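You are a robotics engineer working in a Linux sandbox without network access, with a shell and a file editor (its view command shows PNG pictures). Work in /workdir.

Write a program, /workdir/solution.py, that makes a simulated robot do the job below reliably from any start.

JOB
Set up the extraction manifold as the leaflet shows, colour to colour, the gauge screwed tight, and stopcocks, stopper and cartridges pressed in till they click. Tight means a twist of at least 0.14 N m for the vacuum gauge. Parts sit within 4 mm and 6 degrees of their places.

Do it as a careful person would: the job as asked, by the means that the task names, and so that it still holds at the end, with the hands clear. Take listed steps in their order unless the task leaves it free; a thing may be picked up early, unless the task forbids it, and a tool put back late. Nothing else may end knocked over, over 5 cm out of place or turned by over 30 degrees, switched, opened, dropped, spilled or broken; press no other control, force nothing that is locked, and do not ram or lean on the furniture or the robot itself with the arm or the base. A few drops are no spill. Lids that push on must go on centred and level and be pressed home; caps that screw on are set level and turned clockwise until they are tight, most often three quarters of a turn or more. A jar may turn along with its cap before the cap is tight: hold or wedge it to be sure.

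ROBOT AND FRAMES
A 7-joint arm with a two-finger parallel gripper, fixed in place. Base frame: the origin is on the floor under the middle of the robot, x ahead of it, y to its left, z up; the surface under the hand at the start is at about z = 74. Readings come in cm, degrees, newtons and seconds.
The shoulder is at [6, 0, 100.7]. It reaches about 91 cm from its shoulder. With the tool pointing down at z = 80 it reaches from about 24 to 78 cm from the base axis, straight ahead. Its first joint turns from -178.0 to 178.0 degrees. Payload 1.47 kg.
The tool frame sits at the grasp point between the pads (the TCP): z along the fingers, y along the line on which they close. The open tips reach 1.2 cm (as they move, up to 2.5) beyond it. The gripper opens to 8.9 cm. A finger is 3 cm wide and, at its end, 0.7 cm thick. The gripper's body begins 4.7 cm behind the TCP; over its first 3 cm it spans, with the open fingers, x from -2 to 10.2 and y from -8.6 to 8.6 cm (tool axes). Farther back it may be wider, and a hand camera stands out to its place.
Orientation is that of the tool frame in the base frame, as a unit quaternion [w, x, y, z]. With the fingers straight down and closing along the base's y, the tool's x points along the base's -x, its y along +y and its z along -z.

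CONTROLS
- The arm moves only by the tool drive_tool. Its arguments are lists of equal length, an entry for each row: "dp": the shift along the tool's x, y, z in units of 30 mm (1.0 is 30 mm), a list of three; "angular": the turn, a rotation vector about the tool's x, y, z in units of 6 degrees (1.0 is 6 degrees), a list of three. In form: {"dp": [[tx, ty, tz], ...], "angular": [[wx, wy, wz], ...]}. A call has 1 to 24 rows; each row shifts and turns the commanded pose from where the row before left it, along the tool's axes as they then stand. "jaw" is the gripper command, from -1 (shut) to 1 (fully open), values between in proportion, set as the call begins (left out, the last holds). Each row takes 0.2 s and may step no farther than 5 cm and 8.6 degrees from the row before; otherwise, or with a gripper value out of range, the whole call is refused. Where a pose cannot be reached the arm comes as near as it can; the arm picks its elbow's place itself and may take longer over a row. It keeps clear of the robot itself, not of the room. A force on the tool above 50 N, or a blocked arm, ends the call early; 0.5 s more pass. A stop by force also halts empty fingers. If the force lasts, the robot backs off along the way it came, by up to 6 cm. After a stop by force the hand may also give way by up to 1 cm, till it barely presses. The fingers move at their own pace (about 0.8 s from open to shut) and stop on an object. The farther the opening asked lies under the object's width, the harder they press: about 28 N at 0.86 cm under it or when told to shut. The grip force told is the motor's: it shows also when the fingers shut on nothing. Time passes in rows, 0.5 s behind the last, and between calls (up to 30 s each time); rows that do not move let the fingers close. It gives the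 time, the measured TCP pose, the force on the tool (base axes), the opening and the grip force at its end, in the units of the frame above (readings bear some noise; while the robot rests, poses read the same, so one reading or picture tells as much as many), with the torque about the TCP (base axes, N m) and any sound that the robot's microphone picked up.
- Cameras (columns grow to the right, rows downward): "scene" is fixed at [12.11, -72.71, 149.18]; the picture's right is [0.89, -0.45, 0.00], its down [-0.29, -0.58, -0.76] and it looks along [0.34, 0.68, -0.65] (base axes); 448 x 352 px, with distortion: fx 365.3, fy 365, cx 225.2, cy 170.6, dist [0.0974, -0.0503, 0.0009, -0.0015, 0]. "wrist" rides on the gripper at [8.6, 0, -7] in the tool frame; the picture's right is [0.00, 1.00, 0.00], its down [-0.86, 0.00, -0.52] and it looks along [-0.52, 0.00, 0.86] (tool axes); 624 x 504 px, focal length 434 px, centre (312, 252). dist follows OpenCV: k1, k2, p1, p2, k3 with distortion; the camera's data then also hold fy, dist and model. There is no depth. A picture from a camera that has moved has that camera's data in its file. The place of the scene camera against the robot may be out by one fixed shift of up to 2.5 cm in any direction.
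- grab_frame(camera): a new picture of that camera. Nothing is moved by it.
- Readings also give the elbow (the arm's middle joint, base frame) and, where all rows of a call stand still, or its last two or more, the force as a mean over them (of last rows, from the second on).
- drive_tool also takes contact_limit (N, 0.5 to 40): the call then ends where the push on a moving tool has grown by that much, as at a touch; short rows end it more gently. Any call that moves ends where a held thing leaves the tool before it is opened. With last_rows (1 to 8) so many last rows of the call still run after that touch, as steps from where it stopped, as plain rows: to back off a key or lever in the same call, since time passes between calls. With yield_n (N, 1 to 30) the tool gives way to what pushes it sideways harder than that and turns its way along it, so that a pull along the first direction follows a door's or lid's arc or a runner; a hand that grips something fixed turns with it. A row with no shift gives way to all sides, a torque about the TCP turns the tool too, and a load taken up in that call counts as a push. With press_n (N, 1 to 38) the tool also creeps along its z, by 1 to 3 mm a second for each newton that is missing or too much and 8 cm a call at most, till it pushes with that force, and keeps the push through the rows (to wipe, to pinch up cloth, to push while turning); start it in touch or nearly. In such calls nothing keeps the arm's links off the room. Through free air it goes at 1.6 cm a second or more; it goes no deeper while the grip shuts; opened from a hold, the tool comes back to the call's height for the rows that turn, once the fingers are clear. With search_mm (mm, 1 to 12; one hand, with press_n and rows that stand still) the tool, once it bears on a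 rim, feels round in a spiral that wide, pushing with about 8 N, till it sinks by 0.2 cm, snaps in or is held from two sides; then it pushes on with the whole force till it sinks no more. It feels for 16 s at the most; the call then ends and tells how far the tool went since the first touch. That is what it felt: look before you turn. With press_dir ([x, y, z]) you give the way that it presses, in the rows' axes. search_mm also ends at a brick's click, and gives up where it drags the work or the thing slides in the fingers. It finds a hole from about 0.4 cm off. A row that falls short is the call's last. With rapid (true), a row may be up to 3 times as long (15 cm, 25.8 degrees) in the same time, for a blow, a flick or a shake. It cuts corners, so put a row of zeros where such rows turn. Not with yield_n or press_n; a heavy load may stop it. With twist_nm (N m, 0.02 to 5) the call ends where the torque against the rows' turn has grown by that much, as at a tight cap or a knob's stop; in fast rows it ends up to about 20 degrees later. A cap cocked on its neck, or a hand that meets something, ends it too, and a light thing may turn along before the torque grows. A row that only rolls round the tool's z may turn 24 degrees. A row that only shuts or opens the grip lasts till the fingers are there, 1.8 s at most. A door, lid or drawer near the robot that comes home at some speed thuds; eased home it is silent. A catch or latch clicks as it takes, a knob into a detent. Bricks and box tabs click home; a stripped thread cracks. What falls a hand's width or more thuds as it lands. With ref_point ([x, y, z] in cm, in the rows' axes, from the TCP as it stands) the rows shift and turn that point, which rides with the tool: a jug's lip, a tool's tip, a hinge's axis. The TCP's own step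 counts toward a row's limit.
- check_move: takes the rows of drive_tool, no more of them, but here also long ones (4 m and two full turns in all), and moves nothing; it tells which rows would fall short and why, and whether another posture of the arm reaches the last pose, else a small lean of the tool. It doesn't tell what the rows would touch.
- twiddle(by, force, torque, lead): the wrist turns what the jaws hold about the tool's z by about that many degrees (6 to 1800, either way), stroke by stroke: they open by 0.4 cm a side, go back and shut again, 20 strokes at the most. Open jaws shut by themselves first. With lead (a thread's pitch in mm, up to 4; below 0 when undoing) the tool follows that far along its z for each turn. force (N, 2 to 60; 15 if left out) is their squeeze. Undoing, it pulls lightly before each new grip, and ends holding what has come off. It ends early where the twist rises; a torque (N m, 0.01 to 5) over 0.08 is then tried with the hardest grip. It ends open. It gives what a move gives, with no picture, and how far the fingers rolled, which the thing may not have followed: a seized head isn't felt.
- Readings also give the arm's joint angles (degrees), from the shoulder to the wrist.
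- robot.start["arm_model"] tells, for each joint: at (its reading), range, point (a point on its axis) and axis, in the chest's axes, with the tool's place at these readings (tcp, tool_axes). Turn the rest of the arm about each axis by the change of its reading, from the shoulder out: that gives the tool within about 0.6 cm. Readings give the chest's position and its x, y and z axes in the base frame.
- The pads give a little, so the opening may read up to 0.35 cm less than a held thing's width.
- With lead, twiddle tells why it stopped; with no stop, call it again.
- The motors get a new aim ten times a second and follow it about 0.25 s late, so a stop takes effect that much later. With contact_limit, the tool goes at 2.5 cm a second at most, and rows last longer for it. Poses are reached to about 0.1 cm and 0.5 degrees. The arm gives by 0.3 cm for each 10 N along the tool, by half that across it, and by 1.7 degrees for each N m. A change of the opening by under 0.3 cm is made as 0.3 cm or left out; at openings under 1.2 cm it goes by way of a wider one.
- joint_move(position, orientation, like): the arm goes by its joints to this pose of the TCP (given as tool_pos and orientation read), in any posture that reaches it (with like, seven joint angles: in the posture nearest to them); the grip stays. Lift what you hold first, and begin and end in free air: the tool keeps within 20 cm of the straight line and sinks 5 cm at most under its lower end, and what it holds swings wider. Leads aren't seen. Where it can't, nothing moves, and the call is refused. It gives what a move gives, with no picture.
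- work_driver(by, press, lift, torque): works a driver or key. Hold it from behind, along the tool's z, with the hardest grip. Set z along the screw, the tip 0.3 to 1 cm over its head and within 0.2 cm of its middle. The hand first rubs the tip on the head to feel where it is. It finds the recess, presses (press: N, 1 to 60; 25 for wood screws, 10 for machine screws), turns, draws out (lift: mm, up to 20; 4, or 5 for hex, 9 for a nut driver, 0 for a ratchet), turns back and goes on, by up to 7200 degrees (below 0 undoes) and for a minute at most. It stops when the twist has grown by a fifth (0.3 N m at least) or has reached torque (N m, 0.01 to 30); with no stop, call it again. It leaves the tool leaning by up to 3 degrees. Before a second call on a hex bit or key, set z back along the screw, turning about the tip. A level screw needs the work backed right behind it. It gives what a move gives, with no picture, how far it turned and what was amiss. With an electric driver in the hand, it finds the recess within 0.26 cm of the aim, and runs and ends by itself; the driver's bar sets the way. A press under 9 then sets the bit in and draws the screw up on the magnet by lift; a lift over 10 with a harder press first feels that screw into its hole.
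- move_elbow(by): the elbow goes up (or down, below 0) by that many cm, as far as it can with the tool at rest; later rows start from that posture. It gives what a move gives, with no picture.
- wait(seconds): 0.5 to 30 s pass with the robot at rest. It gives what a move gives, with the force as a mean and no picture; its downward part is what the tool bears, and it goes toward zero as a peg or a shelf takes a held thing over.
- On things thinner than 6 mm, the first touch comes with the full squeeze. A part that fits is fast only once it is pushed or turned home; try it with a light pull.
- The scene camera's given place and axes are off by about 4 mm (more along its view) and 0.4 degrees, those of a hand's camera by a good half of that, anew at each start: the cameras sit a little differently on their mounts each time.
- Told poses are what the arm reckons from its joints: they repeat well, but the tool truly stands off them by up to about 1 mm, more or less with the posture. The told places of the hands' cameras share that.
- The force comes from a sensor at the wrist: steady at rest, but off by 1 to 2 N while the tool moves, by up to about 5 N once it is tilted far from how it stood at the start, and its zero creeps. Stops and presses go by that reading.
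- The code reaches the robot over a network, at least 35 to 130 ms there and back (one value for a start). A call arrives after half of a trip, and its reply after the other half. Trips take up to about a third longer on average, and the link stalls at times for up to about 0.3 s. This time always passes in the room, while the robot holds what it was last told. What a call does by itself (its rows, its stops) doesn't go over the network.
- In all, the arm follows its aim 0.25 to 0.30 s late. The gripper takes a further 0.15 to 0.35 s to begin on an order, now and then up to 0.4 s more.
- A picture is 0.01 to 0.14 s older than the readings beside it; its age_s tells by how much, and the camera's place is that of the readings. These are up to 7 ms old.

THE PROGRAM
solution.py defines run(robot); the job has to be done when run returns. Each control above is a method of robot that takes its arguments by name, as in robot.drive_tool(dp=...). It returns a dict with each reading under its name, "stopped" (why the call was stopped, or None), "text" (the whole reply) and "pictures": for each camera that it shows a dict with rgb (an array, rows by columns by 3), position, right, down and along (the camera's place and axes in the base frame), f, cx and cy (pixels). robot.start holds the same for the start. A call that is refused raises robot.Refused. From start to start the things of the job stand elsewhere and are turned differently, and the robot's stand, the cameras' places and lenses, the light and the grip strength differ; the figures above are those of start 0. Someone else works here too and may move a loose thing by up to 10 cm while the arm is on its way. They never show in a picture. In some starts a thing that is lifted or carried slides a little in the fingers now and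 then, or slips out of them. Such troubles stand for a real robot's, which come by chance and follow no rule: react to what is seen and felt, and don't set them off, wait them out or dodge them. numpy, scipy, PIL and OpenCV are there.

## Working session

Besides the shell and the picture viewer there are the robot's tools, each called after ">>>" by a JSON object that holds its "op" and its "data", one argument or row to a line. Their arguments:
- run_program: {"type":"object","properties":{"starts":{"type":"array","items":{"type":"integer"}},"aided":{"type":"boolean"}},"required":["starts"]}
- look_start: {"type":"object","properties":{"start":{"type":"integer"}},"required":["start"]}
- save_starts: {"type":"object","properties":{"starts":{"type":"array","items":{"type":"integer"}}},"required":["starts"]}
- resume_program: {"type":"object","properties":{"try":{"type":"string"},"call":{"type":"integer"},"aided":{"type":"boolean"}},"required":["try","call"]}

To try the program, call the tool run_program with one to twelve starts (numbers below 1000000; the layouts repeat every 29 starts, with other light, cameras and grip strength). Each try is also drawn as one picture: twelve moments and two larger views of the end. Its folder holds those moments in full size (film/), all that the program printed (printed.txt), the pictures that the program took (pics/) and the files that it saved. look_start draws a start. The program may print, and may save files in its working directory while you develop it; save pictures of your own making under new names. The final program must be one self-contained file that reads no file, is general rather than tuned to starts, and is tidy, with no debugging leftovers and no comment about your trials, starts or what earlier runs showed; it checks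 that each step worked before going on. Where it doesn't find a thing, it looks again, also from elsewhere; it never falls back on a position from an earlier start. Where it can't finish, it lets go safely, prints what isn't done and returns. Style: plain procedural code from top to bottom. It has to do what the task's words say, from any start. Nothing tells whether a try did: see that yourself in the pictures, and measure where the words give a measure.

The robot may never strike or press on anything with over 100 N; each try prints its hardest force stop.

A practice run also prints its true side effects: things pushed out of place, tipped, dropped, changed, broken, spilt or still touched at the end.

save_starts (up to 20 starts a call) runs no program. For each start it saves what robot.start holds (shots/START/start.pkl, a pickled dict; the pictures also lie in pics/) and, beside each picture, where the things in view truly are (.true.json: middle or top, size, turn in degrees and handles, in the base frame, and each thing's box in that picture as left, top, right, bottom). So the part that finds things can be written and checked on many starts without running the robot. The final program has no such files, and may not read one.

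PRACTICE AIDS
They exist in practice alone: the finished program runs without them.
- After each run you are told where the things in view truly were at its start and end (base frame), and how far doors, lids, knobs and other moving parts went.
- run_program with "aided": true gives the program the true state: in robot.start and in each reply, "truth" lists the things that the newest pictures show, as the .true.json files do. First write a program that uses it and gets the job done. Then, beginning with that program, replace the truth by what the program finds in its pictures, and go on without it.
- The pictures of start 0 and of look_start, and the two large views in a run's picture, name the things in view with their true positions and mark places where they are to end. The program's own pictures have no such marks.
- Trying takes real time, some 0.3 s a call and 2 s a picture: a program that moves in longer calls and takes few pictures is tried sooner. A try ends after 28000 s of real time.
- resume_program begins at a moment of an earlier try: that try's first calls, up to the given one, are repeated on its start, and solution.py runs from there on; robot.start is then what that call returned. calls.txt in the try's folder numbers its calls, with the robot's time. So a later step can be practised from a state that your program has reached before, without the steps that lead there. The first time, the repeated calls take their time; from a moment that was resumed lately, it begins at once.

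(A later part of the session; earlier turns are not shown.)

View /workdir/v/a.png

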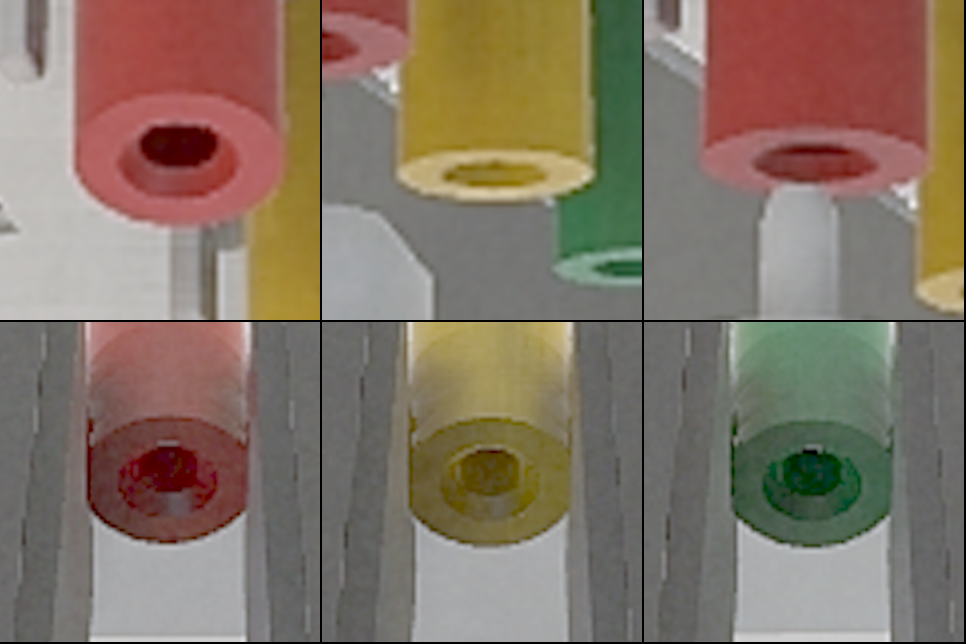

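```bash
cd /workdir; wc -l src/*; cat src/a_base.py src/b_things.py
```

```text
  172 src/a_base.py
  304 src/b_things.py
  456 src/c_vision.py
  152 src/d_motion.py
  195 src/e_looking.py
  151 src/f_planning.py
  208 src/g_handling.py
   70 src/h_steps.py
 1708 total
"""Set up the extraction manifold: gauge, rack, tubes, lid, stopper, stopcocks, cartridges.

Lengths are in cm, angles in degrees, poses are 4x4 matrices in the base frame.
"""
import itertools
import pickle, time  #DBG

import cv2
import numpy as np
from scipy.ndimage import gaussian_filter1d, map_coordinates

TABLE = 74.0
MAST = np.array([-12.0, 16.0])    # the post on the robot's own stand
X, Y, Z = np.eye(3)

STATE = {}    # the robot, its last reading, what it holds, the camera's corrections
ARM = {}      # the arm's kinematic model; with an ease of 0 it may fold up tightly
THINGS = {}   # name -> pose, as last seen
ON = {}       # name -> the thing that it stands in or on, unless that is the table
DONE = set()  # names of the parts that are in their final places


# ---------------------------------------------------------------- geometry

def unit(v):
    return v / np.maximum(np.linalg.norm(v, axis=-1, keepdims=True), 1e-9)


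def way(angle):
    """Level unit vector that points along this heading."""
    return np.array([np.cos(np.radians(angle)), np.sin(np.radians(angle)), 0.0])


def heading(v):
    return np.degrees(np.arctan2(v[1], v[0]))


def wrap(angle):
    return (angle + 180.0) % 360.0 - 180.0


def frame(rotation=np.eye(3), origin=(0, 0, 0)):
    pose = np.eye(4)
    pose[:3, :3], pose[:3, 3] = rotation, origin
    return pose


def turn(axis, angle):
    return frame(cv2.Rodrigues(np.radians(angle) * np.asarray(axis, float))[0])


def shift(v):
    return frame(origin=v)


def inverse(pose):
    return frame(pose[:3, :3].T, -pose[:3, :3].T @ pose[:3, 3])


def apply(pose, points):
    return np.asarray(points, float) @ pose[:3, :3].T + pose[:3, 3]


def turn_between(a, b):
    """Rotation vector from pose a to pose b, in a's axes and in degrees."""
    return np.degrees(cv2.Rodrigues(a[:3, :3].T @ b[:3, :3])[0].ravel())


def apart(a, b):
    return np.linalg.norm(a[:3, 3] - b[:3, 3])


def level(origin, angle):
    """Upright pose whose x axis points along this heading."""
    return shift(origin) @ turn(Z, angle)


def turned(pose, pivot, angle):
    """The pose turned about the vertical through a point of its own."""
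    point = apply(pose, pivot)
    return level(point, angle) @ shift(-point) @ pose


def hand(angle, pitch=0.0, roll=0.0):
    """Tool orientation: camera side along this heading; pitch leans the fingers that way."""
    return turn(Z, angle) @ turn(X, 180 + roll) @ turn(Y, pitch)


def bearing(point):
    """Heading and distance of a point from the arm's first axis."""
    v = point[:2] - ARM["points"][0, :2]
    return heading(v), np.hypot(*v)


# ---------------------------------------------------------------- kinematics

def load_arm(start):
    model = start["arm_model"]
    chest = frame(np.array(start["chest axes"]).T, start["chest position"])
    axes = unit(np.array(model["axis"]) @ chest[:3, :3].T)
    cross = np.array([np.cross(np.eye(3), axis) for axis in axes])
    ARM.update(zero=np.radians(model["at"]), limits=np.radians(model["range"]),
               points=apply(chest, model["point"]), axes=axes, cross=cross, cross2=cross @ cross,
               tool=chest @ frame(np.array(model["tool_axes"]).T, model["tcp"]), ease=1)


def forward(joints):
    """Tool pose, and a point on and the direction of each joint's axis."""
    change = (joints - ARM["zero"])[:, None, None]
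    turns = np.eye(3) + np.sin(change) * ARM["cross"] + (1 - np.cos(change)) * ARM["cross2"]
    rotation, offset = np.eye(3), np.zeros(3)
    points, axes = np.empty((7, 3)), np.empty((7, 3))
    for i in range(7):
        points[i] = rotation @ ARM["points"][i] + offset
        axes[i] = rotation @ ARM["axes"][i]
        rotation = rotation @ turns[i]
        offset = points[i] - rotation @ ARM["points"][i]
    return frame(rotation, offset) @ ARM["tool"], points, axes


def solve(pose, joints):
    """Joint angles near these that reach the pose with the elbow up, or None."""
    margin = np.radians([8, 8, 8, 5, 12, 8, 18 * ARM["ease"]])
    low, high = ARM["limits"][:, 0] + margin, ARM["limits"][:, 1] - margin
    low[3], high[0] = np.radians([6 + 18 * ARM["ease"], 100])
    for i in range(36):
        tool, points, axes = forward(joints)
        error = np.r_[(pose[:3, 3] - tool[:3, 3]) / 30,
                      cv2.Rodrigues(pose[:3, :3] @ tool[:3, :3].T)[0].ravel()]
        jacobian = np.vstack([np.cross(axes, tool[:3, 3] - points).T / 30, axes.T])
        back = jacobian.T @ np.linalg.inv(jacobian @ jacobian.T + 1e-4 * np.eye(6))
        pull = np.zeros(7)
        pull[2] = -0.7 * joints[2] * (i < 24)
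        step = back @ (error - jacobian @ pull) + pull
        if np.abs(step).max() < 4e-3:
            break
        joints = np.clip(joints + step * min(1.0, 0.5 / np.abs(step).max()), low, high)
    off_mast = np.linalg.norm(np.linspace(points[3], points[5], 6)[:, :2] - MAST, axis=1)
    clear = off_mast[0] > 15 and off_mast.min() > 12
    return joints if np.linalg.norm(error) < 5e-3 and abs(joints[2]) < 0.5 and clear else None


def posture(pose):
    """The plain elbow-up posture for a pose, or None where it is out of reach."""
    wrist = apply(pose, [0, 0, -25])
    nearest = 15 + 6 * ARM["ease"]
    if not 1.2 * nearest < np.linalg.norm(wrist - ARM["points"][1]) < 74 or bearing(wrist)[1] < nearest:
        return None
    angle = bearing(wrist)[0]
    roll = wrap(angle - heading(pose[:3, 0] + pose[:3, 2] * pose[2, 0]))
    found = [solve(pose, np.radians([angle, 10, 0, 85, 0, 70, np.clip(roll, -150, 150)]))]
    if pose[:3, 2] @ way(angle) > 0.2:
        found.append(solve(pose, np.radians([angle, 30, 0, 120, 0, -50, np.clip(roll, -90, 90)])))
    found = [joints for joints in found if joints is not None]
    return min(found, key=lambda joints: abs(joints[4]) + 0.6 * abs(joints[6]), default=None)


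def tool_pose():
    w, *v = unit(np.array(STATE["reading"]["orientation"], float))
    cross = np.cross(np.eye(3), v)
    return frame(np.eye(3) + 2 * w * cross + 2 * cross @ cross, STATE["reading"]["tool_pos"])


def joint_angles():
    return np.radians(STATE["reading"]["joint angles"])


def quaternion(pose):
    vector = cv2.Rodrigues(pose[:3, :3].copy())[0].ravel()
    half = np.linalg.norm(vector) / 2
    return [float(np.cos(half))] + (unit(vector) * np.sin(half)).tolist()



# ---------------------------------------------------------------- the things
# Things that stand have their origin on the table, x toward the gauge's end and y to the back.
# Small parts have it in the middle of their top, with z up and x toward a stopcock's handle.

HUES = {"red": 4, "yellow": 42, "green": 135, "blue": 226, "purple": 274}
PLACES = {"red": -8.5, "yellow": -5.5, "green": -2.5, "blue": 2.5, "purple": 5.5, "black": 8.5}
GAUGE_PORT = np.array([17.23, 0.0, 7.85])
HOLES = {"tube stand": (3.4 * np.arange(-2, 3), 4.0, 0.9),          # places along x, height, radius
         "cartridge stand": (3.6 * np.arange(-2, 3), 3.5, 0.875),
         "stopcock stand": (3.2 * np.arange(-2.5, 3), 1.6, 0.28),
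         "gauge stand": (np.zeros(1), 1.9, 0.55)}
PARTS = {"stopcock": (0.6, 3.0, 3.8), "stopper": (0.6, 1.9, 2.7),    # radius, body's length, whole length
         "cartridge": (0.78, 6.4, 7.4), "tube": (0.8, 9.0, 10.0), "gauge": (2.05, 2.65, 4.8)}
LYING = {"stopcock": (0.6, 0), "stopper": (0.6, 0), "cartridge": (1.05, 2.7),    # the top's height, the axis' dip
         "tube": (0.8, 0), "gauge": (2.05, 0)}
SEATS = {  # (part, base): how high the part's origin sits over the base's, and how deep the part goes in
    ("brass", "tank"): (0, 0), ("gauge", "brass"): (11.6, 1.05), ("gauge", "gauge stand"): (5.6, 1.1),
    ("rack", "tank"): (0.8, 12.0), ("lid", "tank"): (10.0, 2.8),
    ("tube", "rack"): (10.5, 5.7), ("tube", "tube stand"): (10.5, 3.5),
    ("stopper", "lid"): (6.9, 0.8), ("cartridge", "stopcock"): (6.6, 0.8),
    ("stopcock", "lid"): (8.0, 0.8), ("stopcock", "stopcock stand"): (4.58, 0.8)}
BOXES = {  # x from, x to, y from, y to, z from, z to
    "tank": [(-11.7, 11.7, -4.75, 4.75, 0, 0.8),
             (-11.7, 11.7, -4.75, -4.15, 0, 12.8), (-11.7, 11.7, 4.15, 4.75, 0, 12.8),
             (-11.7, -11.1, -4.75, 4.75, 0, 12.8), (11.1, 11.7, -4.75, 4.75, 0, 12.8)],
    "brass": [(16.25, 18.2, -0.98, 0.98, 4.4, 7.85), (11.7, 17, -0.7, 0.7, 5.1, 6.5), (16.8, 17.7, 0, 4.1, 5.2, 6.2)],
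    "table's end": [(0, 50, -30, 99, 0, 24)],
    "rack": [(-10.8, 10.8, -3.8, 3.8, 0, 6.2), (-0.6, 0.6, -2, 2, 6.2, 11.3)],
    "lid": [(-12.25, 12.25, -5.25, 5.25, 0, 4), (-9.2, 9.2, -0.65, 0.65, 4, 5),
            (-0.6, 0.6, -2.2, 2.2, 4, 6.6)],
    "leaflet": [(-21, 21, 2.4 * i, 19.3, 0, 6.7 * (i + 1)) for i in range(4)],
    "tube stand": [(-9.3, 9.3, -2.5, 2.5, 0, 4)],
    "cartridge stand": [(-9.9, 9.9, -2.7, 2.7, 0, 3.5)],
    "stopcock stand": [(-10.9, 10.9, -2.9, 2.9, 0, 1.6)],
    "gauge stand": [(-2.85, 2.85, -2.85, 2.85, 0, 1.9)],
    "stopcock": [(-0.6, 0.6, -0.6, 0.6, -3.8, 0), (-0.8, 1.2, -0.35, 0.35, -2.5, -0.9)],
    "stopper": [(-0.6, 0.6, -0.6, 0.6, -2.7, 0)],
    "cartridge": [(-0.8, 0.8, -0.8, 0.8, -7.4, 0), (-1.05, 1.05, -1.05, 1.05, -0.25, 0)],
    "tube": [(-0.8, 0.8, -0.8, 0.8, -10, 0)],
    "gauge": [(-2.05, 2.05, -2.05, 2.05, -2.65, 0), (-0.7, 0.7, -0.7, 0.7, -4.8, -2.65)]}
MOVED = 13.0    # how far from its last place a loose thing is looked for
LIGHT = np.ones(3) / 3
ACROSS = np.array([[0, 0, -1.0], [1, 0, 0], [0, -1, 0]])    # a lying part's axes, its tip along x


def kind_of(name):
    first, _, rest = name.partition(" ")
    return rest if first in HUES else name


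def colour_of(name):
    first = name.split()[0]
    return first if first in HUES else "black"


def tint(colour):
    """Weights on red, green and blue that answer to this colour and not to grey."""
    if colour == "black":
        return -LIGHT
    rgb = cv2.cvtColor(np.float32([[[HUES[colour], 1, 1]]]), cv2.COLOR_HSV2RGB)[0, 0]
    return unit(rgb - rgb.mean())


def spots(xs, ys, zs):
    return np.array(list(itertools.product(np.atleast_1d(xs), np.atleast_1d(ys), np.atleast_1d(zs))), float)


def corners(box):
    return spots(box[:2], box[2:4], box[4:])


def circle(x, z, radius, count=8):
    return np.array([way(angle) * radius + (x, 0, z) for angle in np.arange(count) * 360 / count])


def lying(pose):
    return abs(pose[2, 2]) < 0.7


def site(pose):
    """The level frame at a thing's origin; where it lies, x points to its tip."""
    return level(pose[:3, 3], heading(-pose[:3, 2] if lying(pose) else pose[:3, 0]))


def floors(point=None):
    """The heights of the table and of the flat tops on which a part may lie; or of those under this point."""
    tops = [(THINGS[name], BOXES[name][0]) for name in ("lid", "rack", *HOLES) if name in THINGS]
    return [TABLE] + [pose[2, 3] + box[5] for pose, box in tops
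                      if point is None or (np.abs(apply(inverse(pose), point)[:2]) < box[1:4:2]).all()]


def laid(kind):
    """A lying part's pose over its floor, the tip along x."""
    return shift(Z * LYING[kind][0]) @ turn(Y, LYING[kind][1]) @ frame(ACROSS)


def home_of(name):
    """The thing on which a part belongs in the end."""
    return {"gauge": "brass", "rack": "tank", "lid": "tank", "tube": "rack", "stopper": "lid", "stopcock": "lid",
            "cartridge": f"{colour_of(name)} stopcock"}[kind_of(name)]


def sockets_for(name):
    """The things in which a part can sit."""
    return [base for base, pose in THINGS.items() if (kind_of(name), kind_of(base)) in SEATS and not lying(pose)]


def at_rest(name, pose):
    """The nearest pose in which a thing can truly rest: level, and at the height of what bears it."""
    kind, own = kind_of(name), np.eye(4)
    heights = [TABLE + (PARTS[kind][2] if kind in PARTS else 0)]
    heights += [THINGS[base][2, 3] + SEATS[kind, kind_of(base)][0] for base in sockets_for(name)]
    if kind in PARTS and lying(pose):
        own, heights = laid(kind) @ turn(Z, heading((inverse(site(pose) @ laid(kind)) @ pose)[:3, 0])), floors()
    floor = min(heights, key=lambda height: abs(height + own[2, 3] - pose[2, 3]))
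    return shift(Z * (floor - pose[2, 3])) @ site(pose) @ own


def seats(name, base):
    """The poses in which a part can sit in this base, in the base's frame."""
    kind = kind_of(name)
    if base in HOLES:
        taken = [(inverse(THINGS[base]) @ THINGS[rider])[0, 3] for rider in riders_of(base) if rider != name]
        places = [x for x in HOLES[base][0] if all(abs(x - other) > 1 for other in taken)]
    elif base in ("rack", "lid"):
        places = [PLACES[colour_of(name)]]
    else:
        places = [GAUGE_PORT[0] * (base == "brass")]
    spins = [0] if base == "tank" else [-90] if (kind, base) == ("stopcock", "lid") else range(0, 360, 15)
    return [level((x, 0, SEATS[kind, kind_of(base)][0]), spin) for x in places for spin in spins]


def is_home(name):
    """Whether a part, as last seen, sits in its place."""
    base = home_of(name)
    return ON.get(name) == base and apart(THINGS[base] @ seats(name, base)[0], THINGS[name]) < 0.4


def mark_fallen(name, into_seat):
    """Note where a lost thing is to be looked for first: in a seat right under it, or on the floor there."""
    kind, pose = kind_of(name), THINGS[name]
    ON.pop(name, None)
    DONE.discard(name)
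    for base in sockets_for(name) * into_seat:
        for seat in seats(name, base):
            if np.linalg.norm((THINGS[base] @ seat - pose)[:2, 3]) < 1.2:
                ON[name], THINGS[name] = base, level((THINGS[base] @ seat)[:3, 3], heading(pose[:3, 0]))
                return
    place = level((*pose[:2, 3], max(floors(pose[:3, 3])) if kind in PARTS else TABLE), heading(site(pose)[:3, 0]))
    THINGS[name] = place @ laid(kind) if kind in PARTS else place


def middle(name):
    return apply(THINGS[name], corners(BOXES[kind_of(name)][0]).mean(0))


def riders_of(name):
    return [one for rider, base in ON.items() if base == name for one in [rider] + riders_of(rider)]


def bases_of(name):
    return [ON[name]] + bases_of(ON[name]) if name in ON else []


def move_to(name, pose):
    """Note a thing's new pose; what stands on it goes along."""
    for rider in [rider for rider, base in ON.items() if base == name]:
        move_to(rider, pose @ inverse(THINGS[name]) @ THINGS[rider])
    THINGS[name] = pose


def beside(xs, inner, outer, z):
    """Pairs of points on both sides of a strip along x: those on it, and those off it."""
    return spots(xs, [-inner, inner], z), spots(xs, [-outer, outer], z)


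def templates(name):
    """The ways a thing may look on the table, as (seed, tests, own pose in the template's frame).

    A seed is (layer, smallest and largest area of a blob in it, where that blob may be, leeway).
    A test is (colour, points on it), (colour, points on it, False) for points off it,
    or ("light", lighter points, darker points, ratio).
    """
    kind, colour = kind_of(name), colour_of(name)
    if kind == "stopcock":
        return [((colour, 1.5, 6.5, (0, 0, 0.6), 0.4),
                 [(colour, np.r_[spots([-1.25, -0.9], [-0.3, 0, 0.3], 0.7), spots([0, 1.25], [-0.35, 0.35], 0.7)]),
                  (colour, np.r_[spots([-2.1, 2.1], [-0.4, 0.4], 0.6), spots([-1, 0, 1], [-1.1, 1.1], 0.6)], False),
                  ("light", spots([2.0, 2.0, 2.0], 0, 0.6), spots(2.0, [-0.7, 0.7, 0.9], 0.6), 1.25),
                  ("light", spots([1.9, 2.1], 0, 0.6), spots([-2.0, -2.3], 0, 0.6), 1.2),
                  ("plain", np.r_[spots([-2.3, 2.9], [-0.5, 0.5], 0.6), spots([-1.4, 1.9], [-1.1, 1.1], 0.6)])],
                 shift(-1.5 * X) @ laid(kind))]
    if kind == "cartridge":
        return [((colour, 1.5, 6.5, (0, 0, 1.0), 0.4),
                 [(colour, spots([-0.65, 0, 0.65], [-0.4, 0, 0.4], 1.2)),
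                  (colour, np.r_[spots([-1.7, 1.7, 3.5], 0, 1.2), spots(0, [-1.4, 1.4], 0.9)], False),
                  ("light", *beside([3.0, 3.8], 0.35, 1.4, 0.9), 1.35),
                  ("light", *beside([-1.7], 0.3, 1.7, 1.1), 1.15),
                  ("light", spots(3.7, [-0.3, 0.3], 0.9), spots(-3.3, [-0.3, 0.3], 0.9), 1.35)],
                 shift(-2.0 * X) @ laid(kind))]
    if kind == "tube":
        return [((colour, 2.0, 7.0, (0, 0, 0.8), 0.4),
                 [(colour, spots([-0.8, 0, 0.8], [-0.4, 0, 0.4], 1.1)),
                  (colour, np.r_[spots([-1.8, 1.8], [-0.4, 0.4], 1.0), spots([-0.7, 0.7], [-1.3, 1.3], 0.8)], False)],
                 shift(-2.05 * X) @ laid(kind))]
    if kind == "stopper":
        return [(("dark", 1.4, 5.0, (0.1, 0, 0.6), 0.4),
                 [("light", *beside([-0.6, 0, 0.6], 0.3, 1.2, 0.6)[::-1], 1.8),
                  ("light", spots([-1.6, 1.5, 1.5], 0, 0.6) + spots(0, [0, -0.7, 0.7], 0),
                   spots([-0.6, 0.6, 0.6], 0, 0.6), 1.8),
                  ("light", spots(1.45, [-0.65, 0.65], 0.6), spots(1.45, [0, 0], 0.6), 1.4),
                  ("plain", circle(0.2, 0.6, 2.0, 16))],
                 shift(-0.95 * X) @ laid(kind))]
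    if kind == "gauge":
        return [(("white", 6.0, 14.0, (0, 0, 4.8), 0.4),
                 [("light", circle(0, 4.8, 1.25, 16), circle(0, 4.8, 2.02, 16), 1.7),
                  ("light", circle(0, 4.8, 1.25, 16), circle(0, 4.8, 2.8, 16), 1.25)],
                 shift((0, 0, 4.8))),
                (("yellow", 1.2, 5.0, (3.5, 0, 2.05), 0.6),
                 [("yellow", np.r_[spots(3.2, [-0.55, 0, 0.55], 2.3), spots([4.0, 4.5], 0, 2.1)]),
                  ("yellow", np.r_[spots([1.2, 5.7], 0, 2.05), spots(4.6, [-1.1, 1.1], 2.05)], False),
                  ("light", *beside([1.0, 1.6, 2.2], 1.6, 3.2, 2.05)[::-1], 1.3),
                  ("light", spots(0.3, [-0.6, 0, 0.6], 4.0), spots(1.4, [-0.6, 0, 0.6], 4.0), 1.3)],
                 laid(kind))]
    if kind == "tank":
        return [(("yellow", 4.0, 25.0, (16.0, 0.5, 6.0), 1.2),
                 [("yellow", spots([13, 14, 15, 16], 0, 5.8)),
                  ("yellow", spots(17.23, [1.6, 2.4, 3.2], 5.7)),
                  ("yellow", np.r_[spots([14, 15], [-1.1, 1.1], 5.8), spots([16.2, 18.3], 3.2, 5.7)], False),
                  ("yellow", circle(17.23, 7.85, 0.72)),
                  ("light", circle(17.23, 7.85, 0.72), circle(17.23, 7.85, 0.2), 1.3)],
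                 np.eye(4))]
    if kind in ("rack", "lid"):
        _, length, _, width, _, z = BOXES[kind][0]
        last, plate = circle(8.5, z, 1.15), circle(8.5, z, 1.7)
        return [(("red", 1.5, 7.0, (-8.5, 0, z), 0.5),
                 [(ring, circle(PLACES[ring], z, 1.12, 12)) for ring in ("purple", "yellow", "red")]
                 + [("light", *beside(np.linspace(-9, 9, 5), width - 1.2, width + 2.5, z), 1.2),
                    ("light", plate, last, 2.0) if kind == "lid" else ("light", last, plate * 1.0, 0.6)],
                 np.eye(4))]
    places, z, radius = HOLES[kind]
    _, length, _, width, _, _ = BOXES[kind][0]
    holes = spots(places, [0, 0], z)
    sunk = ("light", spots(places, [-radius - 0.6, radius + 0.6], z), holes, 1.5)
    top = spots(np.linspace(0.6 - length, length - 0.6, 7), [0.6 - width, width - 0.6], z)
    around = spots(np.linspace(-length, length, 7), [-width - 0.7, width + 0.7], z)
    ends = spots([-length - 0.8, length + 0.8], [-1.5, 0, 1.5], z)
    if kind == "cartridge stand":
        return [(("dark", 1.0, 4.0, (0, 0, z), 0.3),
                 [sunk, ("light", spots([-7.2, 7.2], 1.6, z), spots([-7.2, 7.2], 0, z), 1.5), ("blue", top)],
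                 np.eye(4))]
    if kind == "stopcock stand":
        return [(("dark", 0.08, 0.7, (1.6, 0, z), 0.15),
                 [sunk, ("light", spots([-8, 8], 0.9, z), spots([-8, 8], 0, z), 1.5),
                  ("light", spots(places + 1.0, 0, z), spots(places, 0, z), 1.5), ("blue", top, False)],
                 np.eye(4))]
    if kind == "gauge stand":
        inside = np.r_[spots([-2.2, 2.2], [-2, 0, 2], z), spots([-2, 0, 2], [-2.2, 2.2], z)]
        outside = np.r_[spots([-4.3, 4.3], [-2, 0, 2], z), spots([-2, 0, 2], [-4.3, 4.3], z)]
        return [(("dark", 0.5, 1.6, (0, 0, z), 0.2),
                 [("light", circle(0, z, 1.0), circle(0, z, 0.3), 1.6), ("light", outside, inside, 1.15),
                  ("blue", inside, False)], np.eye(4))]
    return [(("blue", 50.0, 260.0, (0, 0, z - 0.7), 2.0),
             [("blue", top), ("blue", np.r_[around, ends], False)], np.eye(4))]


def edges(name):
    """A thing's visible edges, as (form, place, sizes, weights that read higher on the inner side)."""
    kind, paint, here = kind_of(name), tint(colour_of(name)), np.eye(4)
    if kind == "stopcock":
        return [("rod", here, (-3.02, 0, 0.61), paint), ("pin", here, (-3.8, -3.1, 0.2), LIGHT),
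                ("ring", here, (0.3,), -paint),
                ("rod", shift((0, 0, -1.95)) @ turn(Y, -90), (0.55, 0.78, 0.34), LIGHT - paint / 2),
                ("rod", shift((1.08, 0, 0)), (-2.52, -0.91, 0.15), LIGHT - paint / 2)]
    if kind == "stopper":
        return [("rod", here, (-1.89, 0, 0.6), paint), ("pin", here, (-2.7, -2.0, 0.19), paint)]
    if kind == "cartridge":
        return [("sleeve", here, (-2.98, -1.01, 0.79), paint), ("sides", here, (-6.1, -3.3, 0.785), LIGHT),
                ("pin", here, (-7.4, -6.7, 0.2), LIGHT)]
    if kind == "tube":
        return [("sleeve", here, (-3.18, -0.92, 0.82), paint)]
    if kind == "gauge":
        return [("ring", here, (1.89,), LIGHT), ("sleeve", here, (-2.6, -0.66, 2.12), -LIGHT),
                ("rod", here, (-4.8, -3.8, 0.45), tint("yellow")), ("sides", here, (-3.6, -2.8, 0.82), tint("yellow"))]
    if kind == "brass":
        return [("ring", shift(GAUGE_PORT), (0.5,), -LIGHT),
                ("sides", shift(GAUGE_PORT), (-3.1, -0.1, 0.98), tint("yellow")),
                ("sides", shift((0, 0, 5.8)) @ turn(Y, 90), (12.8, 15.8, 0.57), tint("yellow")),
                ("sides", shift((GAUGE_PORT[0], 0, 5.7)) @ turn(X, -90), (1.3, 3.8, 0.38), tint("yellow"))]
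    if kind == "tank":
        return edges("brass") + [("plate", shift((0, 0, 12.77)), (11.69, 4.72), -LIGHT)]
    _, length, _, width, _, z = BOXES[kind][0]
    if kind == "rack":
        return [("ring", shift((PLACES[ring], 0, z)), (radius,), sign * tint(ring))
                for ring in HUES for radius, sign in ((1.39, 1), (0.875, -1))]
    if kind == "lid":
        return ([("ring", shift((x, 0, z)), (1.32,), tint(ring)) for ring, x in PLACES.items()]
                + [("ring", shift((x, 0, 5.0)), (0.21,), -LIGHT) for x in PLACES.values()])
    if kind == "tube stand":
        return [("plate", shift((0, 0, z)), (length, width), tint("blue"))]
    places, _, radius = HOLES[kind]
    return [("ring", shift((x, 0, z - 0.07)), (radius,), -LIGHT) for x in places]
```

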